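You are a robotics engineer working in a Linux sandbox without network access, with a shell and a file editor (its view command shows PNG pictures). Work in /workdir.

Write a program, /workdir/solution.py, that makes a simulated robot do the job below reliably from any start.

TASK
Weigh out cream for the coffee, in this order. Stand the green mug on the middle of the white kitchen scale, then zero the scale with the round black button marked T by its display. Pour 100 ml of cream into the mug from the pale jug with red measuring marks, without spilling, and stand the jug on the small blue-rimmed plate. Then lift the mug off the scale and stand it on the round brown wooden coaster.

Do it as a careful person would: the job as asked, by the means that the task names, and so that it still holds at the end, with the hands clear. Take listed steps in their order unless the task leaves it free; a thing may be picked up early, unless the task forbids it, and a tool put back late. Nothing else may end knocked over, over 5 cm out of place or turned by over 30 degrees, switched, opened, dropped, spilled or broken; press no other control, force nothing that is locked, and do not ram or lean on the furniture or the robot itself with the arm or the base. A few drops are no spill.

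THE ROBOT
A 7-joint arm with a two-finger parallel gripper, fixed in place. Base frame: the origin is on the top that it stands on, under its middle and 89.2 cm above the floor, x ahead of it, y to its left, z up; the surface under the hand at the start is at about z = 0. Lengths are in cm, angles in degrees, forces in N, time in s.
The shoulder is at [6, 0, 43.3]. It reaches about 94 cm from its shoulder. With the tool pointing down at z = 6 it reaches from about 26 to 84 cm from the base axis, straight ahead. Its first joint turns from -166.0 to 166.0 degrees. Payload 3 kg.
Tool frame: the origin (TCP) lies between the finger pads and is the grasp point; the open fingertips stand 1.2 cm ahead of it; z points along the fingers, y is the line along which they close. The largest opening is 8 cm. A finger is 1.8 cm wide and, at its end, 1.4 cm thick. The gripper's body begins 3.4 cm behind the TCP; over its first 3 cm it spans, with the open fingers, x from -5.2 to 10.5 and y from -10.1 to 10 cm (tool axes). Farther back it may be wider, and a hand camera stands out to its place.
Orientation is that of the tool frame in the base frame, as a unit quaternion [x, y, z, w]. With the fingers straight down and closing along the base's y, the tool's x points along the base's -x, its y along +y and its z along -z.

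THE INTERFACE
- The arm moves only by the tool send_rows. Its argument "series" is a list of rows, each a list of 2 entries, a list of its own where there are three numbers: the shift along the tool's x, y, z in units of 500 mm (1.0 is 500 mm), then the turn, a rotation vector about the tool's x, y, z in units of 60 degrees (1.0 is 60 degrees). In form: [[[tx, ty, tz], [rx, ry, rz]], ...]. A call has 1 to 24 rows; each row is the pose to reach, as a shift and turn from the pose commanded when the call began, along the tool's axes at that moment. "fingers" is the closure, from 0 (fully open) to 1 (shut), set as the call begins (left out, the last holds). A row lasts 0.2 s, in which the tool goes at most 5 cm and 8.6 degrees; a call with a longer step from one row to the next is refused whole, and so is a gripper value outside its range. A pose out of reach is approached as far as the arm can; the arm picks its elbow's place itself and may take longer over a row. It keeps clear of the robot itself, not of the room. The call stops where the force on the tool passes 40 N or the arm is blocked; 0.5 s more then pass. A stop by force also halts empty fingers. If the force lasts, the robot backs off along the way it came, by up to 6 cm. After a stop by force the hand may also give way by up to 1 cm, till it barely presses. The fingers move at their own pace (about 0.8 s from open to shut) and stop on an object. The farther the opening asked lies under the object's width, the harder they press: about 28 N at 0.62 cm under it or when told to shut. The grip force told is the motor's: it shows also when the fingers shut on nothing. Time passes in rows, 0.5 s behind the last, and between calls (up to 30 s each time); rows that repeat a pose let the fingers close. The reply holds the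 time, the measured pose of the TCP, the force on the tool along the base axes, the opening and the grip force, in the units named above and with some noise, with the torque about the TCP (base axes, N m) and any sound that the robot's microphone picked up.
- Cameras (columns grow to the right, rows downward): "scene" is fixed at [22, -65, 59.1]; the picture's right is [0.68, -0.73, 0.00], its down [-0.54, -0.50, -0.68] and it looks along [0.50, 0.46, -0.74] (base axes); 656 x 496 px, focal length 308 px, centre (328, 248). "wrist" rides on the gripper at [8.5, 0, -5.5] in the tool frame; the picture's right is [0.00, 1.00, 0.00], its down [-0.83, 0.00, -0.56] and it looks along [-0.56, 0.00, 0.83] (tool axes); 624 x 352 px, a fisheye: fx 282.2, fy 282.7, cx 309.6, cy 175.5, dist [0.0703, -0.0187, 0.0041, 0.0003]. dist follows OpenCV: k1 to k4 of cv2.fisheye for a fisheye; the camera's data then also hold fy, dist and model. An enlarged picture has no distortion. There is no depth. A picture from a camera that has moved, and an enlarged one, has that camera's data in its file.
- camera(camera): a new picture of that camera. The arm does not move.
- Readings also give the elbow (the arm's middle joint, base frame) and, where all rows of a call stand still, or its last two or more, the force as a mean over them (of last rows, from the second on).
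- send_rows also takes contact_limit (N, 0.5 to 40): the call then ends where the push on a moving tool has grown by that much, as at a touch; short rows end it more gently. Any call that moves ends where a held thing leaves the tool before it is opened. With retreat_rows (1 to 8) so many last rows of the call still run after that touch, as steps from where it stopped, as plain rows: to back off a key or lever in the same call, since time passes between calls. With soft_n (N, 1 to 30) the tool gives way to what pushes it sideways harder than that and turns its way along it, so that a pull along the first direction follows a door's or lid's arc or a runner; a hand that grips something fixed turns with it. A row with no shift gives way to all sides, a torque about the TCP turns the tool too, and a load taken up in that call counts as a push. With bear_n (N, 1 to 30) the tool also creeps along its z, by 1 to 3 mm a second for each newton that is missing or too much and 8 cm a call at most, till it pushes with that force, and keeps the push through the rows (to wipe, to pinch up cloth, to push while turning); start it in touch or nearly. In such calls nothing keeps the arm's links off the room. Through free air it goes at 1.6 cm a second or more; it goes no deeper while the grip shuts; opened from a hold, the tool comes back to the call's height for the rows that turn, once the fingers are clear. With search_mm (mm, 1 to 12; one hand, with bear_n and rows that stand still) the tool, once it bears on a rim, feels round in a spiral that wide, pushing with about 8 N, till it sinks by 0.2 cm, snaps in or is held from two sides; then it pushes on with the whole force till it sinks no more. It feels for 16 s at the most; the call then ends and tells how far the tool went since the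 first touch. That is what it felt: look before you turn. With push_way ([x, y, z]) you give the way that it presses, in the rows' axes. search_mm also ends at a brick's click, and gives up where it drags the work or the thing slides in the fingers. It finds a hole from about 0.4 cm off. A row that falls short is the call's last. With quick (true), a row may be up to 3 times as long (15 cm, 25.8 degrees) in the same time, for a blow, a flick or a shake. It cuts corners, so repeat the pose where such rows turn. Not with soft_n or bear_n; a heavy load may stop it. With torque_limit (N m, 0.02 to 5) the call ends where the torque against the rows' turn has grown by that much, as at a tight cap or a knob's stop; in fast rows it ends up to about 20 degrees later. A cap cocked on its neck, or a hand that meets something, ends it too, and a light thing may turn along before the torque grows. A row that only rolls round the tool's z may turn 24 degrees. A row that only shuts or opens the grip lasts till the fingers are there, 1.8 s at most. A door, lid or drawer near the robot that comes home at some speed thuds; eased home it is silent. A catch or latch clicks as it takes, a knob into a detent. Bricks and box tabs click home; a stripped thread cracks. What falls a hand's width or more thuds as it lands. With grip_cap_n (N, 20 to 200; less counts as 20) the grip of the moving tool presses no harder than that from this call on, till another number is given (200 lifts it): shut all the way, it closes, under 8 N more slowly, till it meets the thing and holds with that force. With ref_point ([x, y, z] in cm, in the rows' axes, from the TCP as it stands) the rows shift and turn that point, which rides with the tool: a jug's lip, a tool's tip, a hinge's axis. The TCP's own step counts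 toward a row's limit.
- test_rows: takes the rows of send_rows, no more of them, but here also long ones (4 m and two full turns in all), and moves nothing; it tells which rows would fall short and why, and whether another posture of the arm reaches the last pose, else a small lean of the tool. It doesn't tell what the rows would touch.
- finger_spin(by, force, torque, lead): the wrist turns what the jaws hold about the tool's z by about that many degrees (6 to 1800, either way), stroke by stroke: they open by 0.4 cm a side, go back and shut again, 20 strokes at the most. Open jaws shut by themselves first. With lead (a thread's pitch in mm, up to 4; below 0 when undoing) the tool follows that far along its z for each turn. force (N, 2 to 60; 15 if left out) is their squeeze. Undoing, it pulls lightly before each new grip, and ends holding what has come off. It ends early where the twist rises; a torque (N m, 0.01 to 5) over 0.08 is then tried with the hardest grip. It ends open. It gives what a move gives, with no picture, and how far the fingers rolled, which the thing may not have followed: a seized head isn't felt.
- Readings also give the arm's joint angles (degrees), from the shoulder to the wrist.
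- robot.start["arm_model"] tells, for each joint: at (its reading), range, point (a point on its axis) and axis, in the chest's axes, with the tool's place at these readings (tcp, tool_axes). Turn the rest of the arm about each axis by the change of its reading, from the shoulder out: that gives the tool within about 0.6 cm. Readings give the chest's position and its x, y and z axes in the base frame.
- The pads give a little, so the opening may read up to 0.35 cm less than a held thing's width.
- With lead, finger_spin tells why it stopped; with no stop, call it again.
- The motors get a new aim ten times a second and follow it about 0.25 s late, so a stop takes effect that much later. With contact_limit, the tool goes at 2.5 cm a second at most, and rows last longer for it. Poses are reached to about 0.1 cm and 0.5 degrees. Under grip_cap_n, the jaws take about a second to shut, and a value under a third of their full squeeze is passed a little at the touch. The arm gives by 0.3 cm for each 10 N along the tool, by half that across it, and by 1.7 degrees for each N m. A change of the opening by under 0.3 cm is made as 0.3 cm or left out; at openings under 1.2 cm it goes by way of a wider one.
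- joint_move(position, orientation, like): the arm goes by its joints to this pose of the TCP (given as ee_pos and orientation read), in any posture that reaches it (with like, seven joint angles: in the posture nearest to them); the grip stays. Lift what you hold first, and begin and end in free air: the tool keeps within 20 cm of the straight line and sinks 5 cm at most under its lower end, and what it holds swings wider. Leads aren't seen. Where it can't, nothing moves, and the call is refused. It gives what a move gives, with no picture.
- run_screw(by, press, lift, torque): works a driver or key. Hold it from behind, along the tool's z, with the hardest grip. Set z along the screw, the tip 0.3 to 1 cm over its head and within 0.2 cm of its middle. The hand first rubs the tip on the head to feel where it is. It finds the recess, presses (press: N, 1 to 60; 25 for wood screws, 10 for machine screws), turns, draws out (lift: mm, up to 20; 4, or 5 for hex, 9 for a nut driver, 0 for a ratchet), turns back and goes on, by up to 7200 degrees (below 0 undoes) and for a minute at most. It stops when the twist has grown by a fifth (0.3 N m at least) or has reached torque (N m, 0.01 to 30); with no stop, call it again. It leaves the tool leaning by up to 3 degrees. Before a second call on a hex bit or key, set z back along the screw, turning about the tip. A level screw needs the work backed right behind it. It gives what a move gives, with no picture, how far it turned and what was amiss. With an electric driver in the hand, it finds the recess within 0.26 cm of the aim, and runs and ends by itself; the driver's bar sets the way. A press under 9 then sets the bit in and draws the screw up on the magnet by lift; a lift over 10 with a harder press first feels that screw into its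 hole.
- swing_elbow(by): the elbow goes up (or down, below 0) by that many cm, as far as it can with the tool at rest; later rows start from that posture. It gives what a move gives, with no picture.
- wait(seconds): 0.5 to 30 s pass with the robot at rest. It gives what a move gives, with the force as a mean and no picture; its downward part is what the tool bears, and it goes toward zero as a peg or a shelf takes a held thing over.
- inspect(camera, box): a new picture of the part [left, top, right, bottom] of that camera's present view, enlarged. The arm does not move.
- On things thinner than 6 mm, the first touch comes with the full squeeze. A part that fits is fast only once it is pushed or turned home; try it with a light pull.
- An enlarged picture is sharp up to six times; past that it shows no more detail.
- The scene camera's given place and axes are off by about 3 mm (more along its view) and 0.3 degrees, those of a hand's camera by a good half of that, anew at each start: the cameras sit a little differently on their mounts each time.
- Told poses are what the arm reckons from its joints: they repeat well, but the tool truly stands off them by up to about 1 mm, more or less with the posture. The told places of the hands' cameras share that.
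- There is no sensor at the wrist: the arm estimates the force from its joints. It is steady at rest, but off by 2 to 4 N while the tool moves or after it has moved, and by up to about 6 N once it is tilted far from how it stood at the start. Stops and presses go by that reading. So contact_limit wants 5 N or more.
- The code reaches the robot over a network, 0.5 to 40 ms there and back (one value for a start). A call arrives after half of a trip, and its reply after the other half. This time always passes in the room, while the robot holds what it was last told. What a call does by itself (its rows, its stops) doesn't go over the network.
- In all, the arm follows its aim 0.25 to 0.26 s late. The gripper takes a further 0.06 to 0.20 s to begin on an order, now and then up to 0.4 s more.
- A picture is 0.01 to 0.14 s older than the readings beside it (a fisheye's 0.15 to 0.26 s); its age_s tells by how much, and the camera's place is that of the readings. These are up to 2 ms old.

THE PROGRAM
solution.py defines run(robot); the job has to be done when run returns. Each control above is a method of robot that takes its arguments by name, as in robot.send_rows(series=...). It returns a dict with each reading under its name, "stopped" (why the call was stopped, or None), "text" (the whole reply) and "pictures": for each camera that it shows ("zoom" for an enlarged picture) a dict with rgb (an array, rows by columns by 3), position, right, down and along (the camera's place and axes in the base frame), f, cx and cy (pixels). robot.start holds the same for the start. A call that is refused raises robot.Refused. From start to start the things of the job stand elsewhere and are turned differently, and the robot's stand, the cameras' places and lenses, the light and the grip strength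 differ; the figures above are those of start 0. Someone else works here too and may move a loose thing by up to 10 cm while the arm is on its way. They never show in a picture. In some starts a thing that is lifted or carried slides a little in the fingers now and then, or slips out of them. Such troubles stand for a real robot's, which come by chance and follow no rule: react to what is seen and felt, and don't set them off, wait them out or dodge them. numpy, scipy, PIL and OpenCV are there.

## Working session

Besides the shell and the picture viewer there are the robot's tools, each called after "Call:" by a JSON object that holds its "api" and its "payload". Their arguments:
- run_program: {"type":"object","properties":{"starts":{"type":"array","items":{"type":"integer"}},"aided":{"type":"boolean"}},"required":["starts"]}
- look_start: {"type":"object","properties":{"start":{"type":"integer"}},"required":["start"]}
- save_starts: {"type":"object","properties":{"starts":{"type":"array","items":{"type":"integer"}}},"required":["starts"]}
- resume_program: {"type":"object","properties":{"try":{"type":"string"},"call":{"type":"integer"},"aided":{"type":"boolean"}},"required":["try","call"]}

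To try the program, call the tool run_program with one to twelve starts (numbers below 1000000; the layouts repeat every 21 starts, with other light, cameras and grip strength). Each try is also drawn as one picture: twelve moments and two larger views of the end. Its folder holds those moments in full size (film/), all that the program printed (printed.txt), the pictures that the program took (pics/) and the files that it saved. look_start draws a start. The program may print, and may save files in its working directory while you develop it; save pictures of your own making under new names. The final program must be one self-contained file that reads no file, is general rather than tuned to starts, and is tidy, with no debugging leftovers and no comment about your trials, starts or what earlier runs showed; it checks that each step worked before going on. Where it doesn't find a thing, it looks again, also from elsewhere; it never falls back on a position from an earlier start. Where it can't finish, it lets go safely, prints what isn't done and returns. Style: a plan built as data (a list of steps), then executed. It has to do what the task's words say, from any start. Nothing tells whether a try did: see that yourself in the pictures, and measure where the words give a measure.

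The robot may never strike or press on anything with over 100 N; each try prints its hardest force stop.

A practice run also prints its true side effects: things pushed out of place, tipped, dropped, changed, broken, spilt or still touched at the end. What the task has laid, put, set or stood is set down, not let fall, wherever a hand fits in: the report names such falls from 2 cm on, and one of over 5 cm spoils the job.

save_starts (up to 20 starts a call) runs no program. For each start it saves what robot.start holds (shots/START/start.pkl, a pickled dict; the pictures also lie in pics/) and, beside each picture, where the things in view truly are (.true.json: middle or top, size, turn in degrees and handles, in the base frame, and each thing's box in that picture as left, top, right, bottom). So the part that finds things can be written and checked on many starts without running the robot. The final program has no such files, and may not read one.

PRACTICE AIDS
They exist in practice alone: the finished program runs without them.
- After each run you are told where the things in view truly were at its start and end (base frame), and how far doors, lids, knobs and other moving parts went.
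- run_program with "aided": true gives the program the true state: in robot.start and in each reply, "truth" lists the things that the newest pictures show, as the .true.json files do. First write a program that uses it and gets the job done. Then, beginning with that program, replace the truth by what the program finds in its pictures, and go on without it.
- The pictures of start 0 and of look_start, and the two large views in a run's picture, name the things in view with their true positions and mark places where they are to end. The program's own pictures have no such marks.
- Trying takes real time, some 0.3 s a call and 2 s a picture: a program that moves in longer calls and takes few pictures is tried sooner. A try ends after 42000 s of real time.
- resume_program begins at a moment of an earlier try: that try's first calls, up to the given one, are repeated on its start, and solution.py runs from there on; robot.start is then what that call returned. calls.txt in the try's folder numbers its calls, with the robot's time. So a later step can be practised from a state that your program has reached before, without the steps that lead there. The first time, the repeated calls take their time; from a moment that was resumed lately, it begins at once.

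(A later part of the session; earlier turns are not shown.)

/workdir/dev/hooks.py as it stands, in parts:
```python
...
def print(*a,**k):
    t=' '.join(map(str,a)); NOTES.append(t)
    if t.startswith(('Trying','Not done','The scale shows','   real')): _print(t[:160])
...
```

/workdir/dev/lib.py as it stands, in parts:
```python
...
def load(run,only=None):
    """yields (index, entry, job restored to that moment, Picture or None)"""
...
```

```bash
cd /workdir; grep -n "40 N" runs/01[4-7]*/notes.txt | cut -c1-210; cat dev/t3.py
```

```text
runs/014_start10/notes.txt:24:   [stopped] send_rows stopped in row 8: the force on the tool passed its limit at 40 N (the readings are from after the stop); the commanded pose is now the measured one t 102.7
runs/014_start19/notes.txt:16:   [stopped] send_rows stopped in row 8: the force on the tool passed its limit at 40 N (the readings are from after the stop); the commanded pose is now the measured one t 71.7
runs/014_start19/notes.txt:65:   [stopped] send_rows stopped in row 1: the force on the tool passed its limit at 40 N (the readings are from after the stop); the commanded pose is now the measured one t 179.9
runs/017_start30/notes.txt:6:   [stopped] send_rows stopped in row 18: the force on the tool passed its limit at 40 N (the readings are from after the stop); the commanded pose is now the measured one t 22.8
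runs/017_start30/notes.txt:11:   [stopped] send_rows stopped in row 18: the force on the tool passed its limit at 40 N (the readings are from after the stop); the commanded pose is now the measured one t 47.4
runs/017_start31/notes.txt:18:   [stopped] send_rows stopped in row 18: the force on the tool passed its limit at 40 N (the readings are from after the stop); the commanded pose is now the measured one t 101.2
runs/017_start7/notes.txt:20:   [stopped] send_rows stopped in row 19: the force on the tool passed its limit at 40 N (the readings are from after the stop); the commanded pose is now the measured one t 105.1
import pickle,glob,numpy as np,sys
d,a,b=sys.argv[1],int(sys.argv[2]),int(sys.argv[3])
st,L=pickle.load(open('/workdir/runs/'+d+'/log.pkl','rb'))
for i,e in list(enumerate(L))[a:b]:
    r=e['rep']
    print(i,e['call'],e['stack'][-4:-2],e['kw'] if e['call']!='joint_move' else '',*[r.get(k) for k in('ee_pos','ft_force','moment','finger_gap','finger_force','time_s')],(r.get('stopped') or '')[:200])
```

```bash
cd /workdir; python3 - <<'E'
import pickle,glob,numpy as np
for d in ['014_start10','014_start19','017_start30','017_start7']:
    st,L=pickle.load(open('/workdir/runs/'+d+'/log.pkl','rb'))
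    for i,e in enumerate(L):
        if '40 N' in (e['rep'].get('stopped') or ''):
            print(d)
            for k in range(i-1,i+2):
                r=L[k]['rep']; print('  ',k,L[k]['stack'][-4:-2],L[k]['kw'],*[r.get(q) for q in('ee_pos','ft_force','finger_gap','time_s')],(r.get('stopped') or '')[:40], None if not L[k]['hold'] else L[k]['hold']['key'][2].round(2))
# ordinary set-downs
st,L=pickle.load(open('/workdir/runs/014_start5/log.pkl','rb'))
for k,e in enumerate(L):
    if 'lower' in e['stack'] or ('zero_scale' in e['stack'] and 'glide' in e['stack']):
        r=e['rep']; print('  ',k,e['stack'][-4:-2],e['kw'],*[r.get(q) for q in('ee_pos','ft_force','finger_gap','time_s')],(r.get('stopped') or '')[:60])
E
```

```text
014_start10
   66 [] {'contact_limit': 8} [42.98, -35.88, 3.9] [-1.4, 0.4, -0.3] 0.0 100.7  None
   67 [] {'contact_limit': 6} [43.05, -35.93, 3.15] [-0.3, 0.8, 2.0] 0.0 102.7 stopped in row 8: the force on the tool  None
   68 ['zero_scale'] {} [42.97, -35.86, 20.27] [-2.8, 0.5, -1.7] 0.0 105.4  None
014_start19
   44 [] {'contact_limit': 8} [46.0, -0.14, 3.9] [-0.6, 0.9, 1.5] 0.0 69.7  None
   45 [] {'contact_limit': 6} [46.07, -0.12, 3.19] [-0.2, 1.0, 3.6] 0.0 71.7 stopped in row 8: the force on the tool  None
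   46 ['zero_scale'] {} [45.97, -0.13, 20.18] [-1.3, 0.8, -0.3] 0.0 74.4  None
014_start19
   156 ['stand'] {'contact_limit': 5} [11.23, -20.64, 9.79] [-0.1, 0.1, -4.1] 0.75 179.2 stopped in row 9: the force on the tool  1.3
   157 ['stand'] {'fingers': 0.7} [11.24, -20.67, 9.76] [-0.1, 0.4, 0.9] 2.44 179.9 stopped in row 1: the force on the tool  0.79
   158 ['stand', 'lower'] {} [11.28, -20.62, 13.31] [-1.0, 1.1, -0.5] 0.7 181.4  None
017_start30
   13 [] {} [34.94, -9.26, 13.46] [1.2, -2.0, -5.1] 0.73 18.7  4.5
   14 [] {'contact_limit': 6} [34.98, -9.28, 9.02] [0.2, -0.6, -3.4] 0.77 22.8 stopped in row 18: the force on the tool 4.5
   15 [] {'fingers': 0.7} [34.98, -9.27, 9.02] [0.1, -0.7, -0.7] 2.34 24.5  0.01
017_start30
   30 [] {} [35.01, -9.02, 13.53] [0.6, -0.8, -5.0] 0.77 43.4  4.5
   31 [] {'contact_limit': 6} [34.99, -9.06, 9.02] [0.1, 0.2, -3.1] 0.77 47.4 stopped in row 18: the force on the tool 4.5
   32 [] {'fingers': 0.7} [34.98, -9.06, 9.02] [0.2, 0.1, 0.5] 2.38 49.1  0.03
017_start7
   67 [] {} [27.97, 18.58, 13.48] [2.9, -0.2, -0.7] 0.78 100.9  4.5
   68 [] {'contact_limit': 6} [28.03, 18.66, 9.03] [2.2, 0.3, -5.0] 0.78 105.1 stopped in row 19: the force on the tool 4.5
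   69 [] {'fingers': 0.7} [28.0, 18.61, 9.01] [2.2, 0.1, -0.6] 2.39 106.9  0.03
   26 ['stand'] {'contact_limit': 6} [51.17, -34.36, 11.34] [1.6, -1.4, -3.0] 0.49 45.7 
   27 ['stand'] {'contact_limit': 5} [51.18, -34.36, 10.81] [0.4, -0.5, -0.9] 0.49 47.8 stopped in row 8: the force on the tool changed by as much a
   28 ['stand'] {'fingers': 0.7} [51.18, -34.36, 10.8] [0.6, -1.1, 1.8] 2.4 49.5 
   29 ['stand', 'lower'] {} [51.18, -34.38, 14.3] [0.2, -0.5, -0.3] 2.4 51.0 
   30 ['stand', 'lower'] {} [51.2, -34.41, 19.78] [-0.4, -1.0, -0.6] 2.4 52.4 
   38 ['zero_scale'] {} [48.68, -42.5, 8.26] [0.2, -0.3, 1.9] 0.0 59.9 
   39 [] {'contact_limit': 8} [48.7, -42.43, 3.87] [-0.4, -0.8, 1.6] 0.0 62.3 
   40 [] {'contact_limit': 6} [48.73, -42.46, 3.18] [-0.8, 0.3, 4.3] 0.0 64.5 stopped in row 8: the force on the tool changed by as much a
   41 ['zero_scale'] {} [48.64, -42.43, 20.16] [-1.1, -0.2, -0.7] 0.0 67.2 
   132 ['stand'] {'contact_limit': 6} [43.98, -62.9, 12.63] [-0.1, -0.2, -3.3] 0.59 140.3 
   133 ['stand'] {'contact_limit': 5} [43.96, -63.0, 12.47] [-1.0, 0.0, -2.6] 0.59 142.2 stopped in row 7: the force on the tool changed by as much a
   134 ['stand'] {'contact_limit': 5} [43.95, -62.95, 12.45] [-0.3, -0.3, -1.5] 0.59 143.9 stopped in row 6: the force on the tool changed by as much a
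   135 ['stand'] {'fingers': 0.7} [43.95, -62.95, 12.47] [-0.4, 0.4, 0.6] 2.4 145.4 
   136 ['stand', 'lower'] {} [44.08, -62.93, 15.98] [0.2, -1.0, 0.0] 2.4 146.9 
   137 ['stand', 'lower'] {} [44.11, -62.9, 21.24] [-0.1, 0.6, 0.3] 2.4 148.2 
   154 ['stand'] {'contact_limit': 6} [31.04, -21.77, 10.34] [0.4, -1.0, -2.3] 0.78 167.6 
   155 ['stand'] {'contact_limit': 5} [31.13, -21.86, 9.79] [0.2, -0.2, -2.1] 0.78 169.9 stopped in row 9: the force on the tool changed by as much a
   156 ['stand'] {'fingers': 0.7} [31.03, -21.82, 9.78] [1.0, -0.6, 1.6] 2.4 171.4 
   157 ['stand', 'lower'] {} [31.05, -21.8, 13.27] [-0.8, -0.7, 0.4] 2.4 172.9 
   158 ['stand', 'lower'] {} [30.95, -21.7, 18.8] [0.1, -0.9, -0.3] 2.4 174.2 
```

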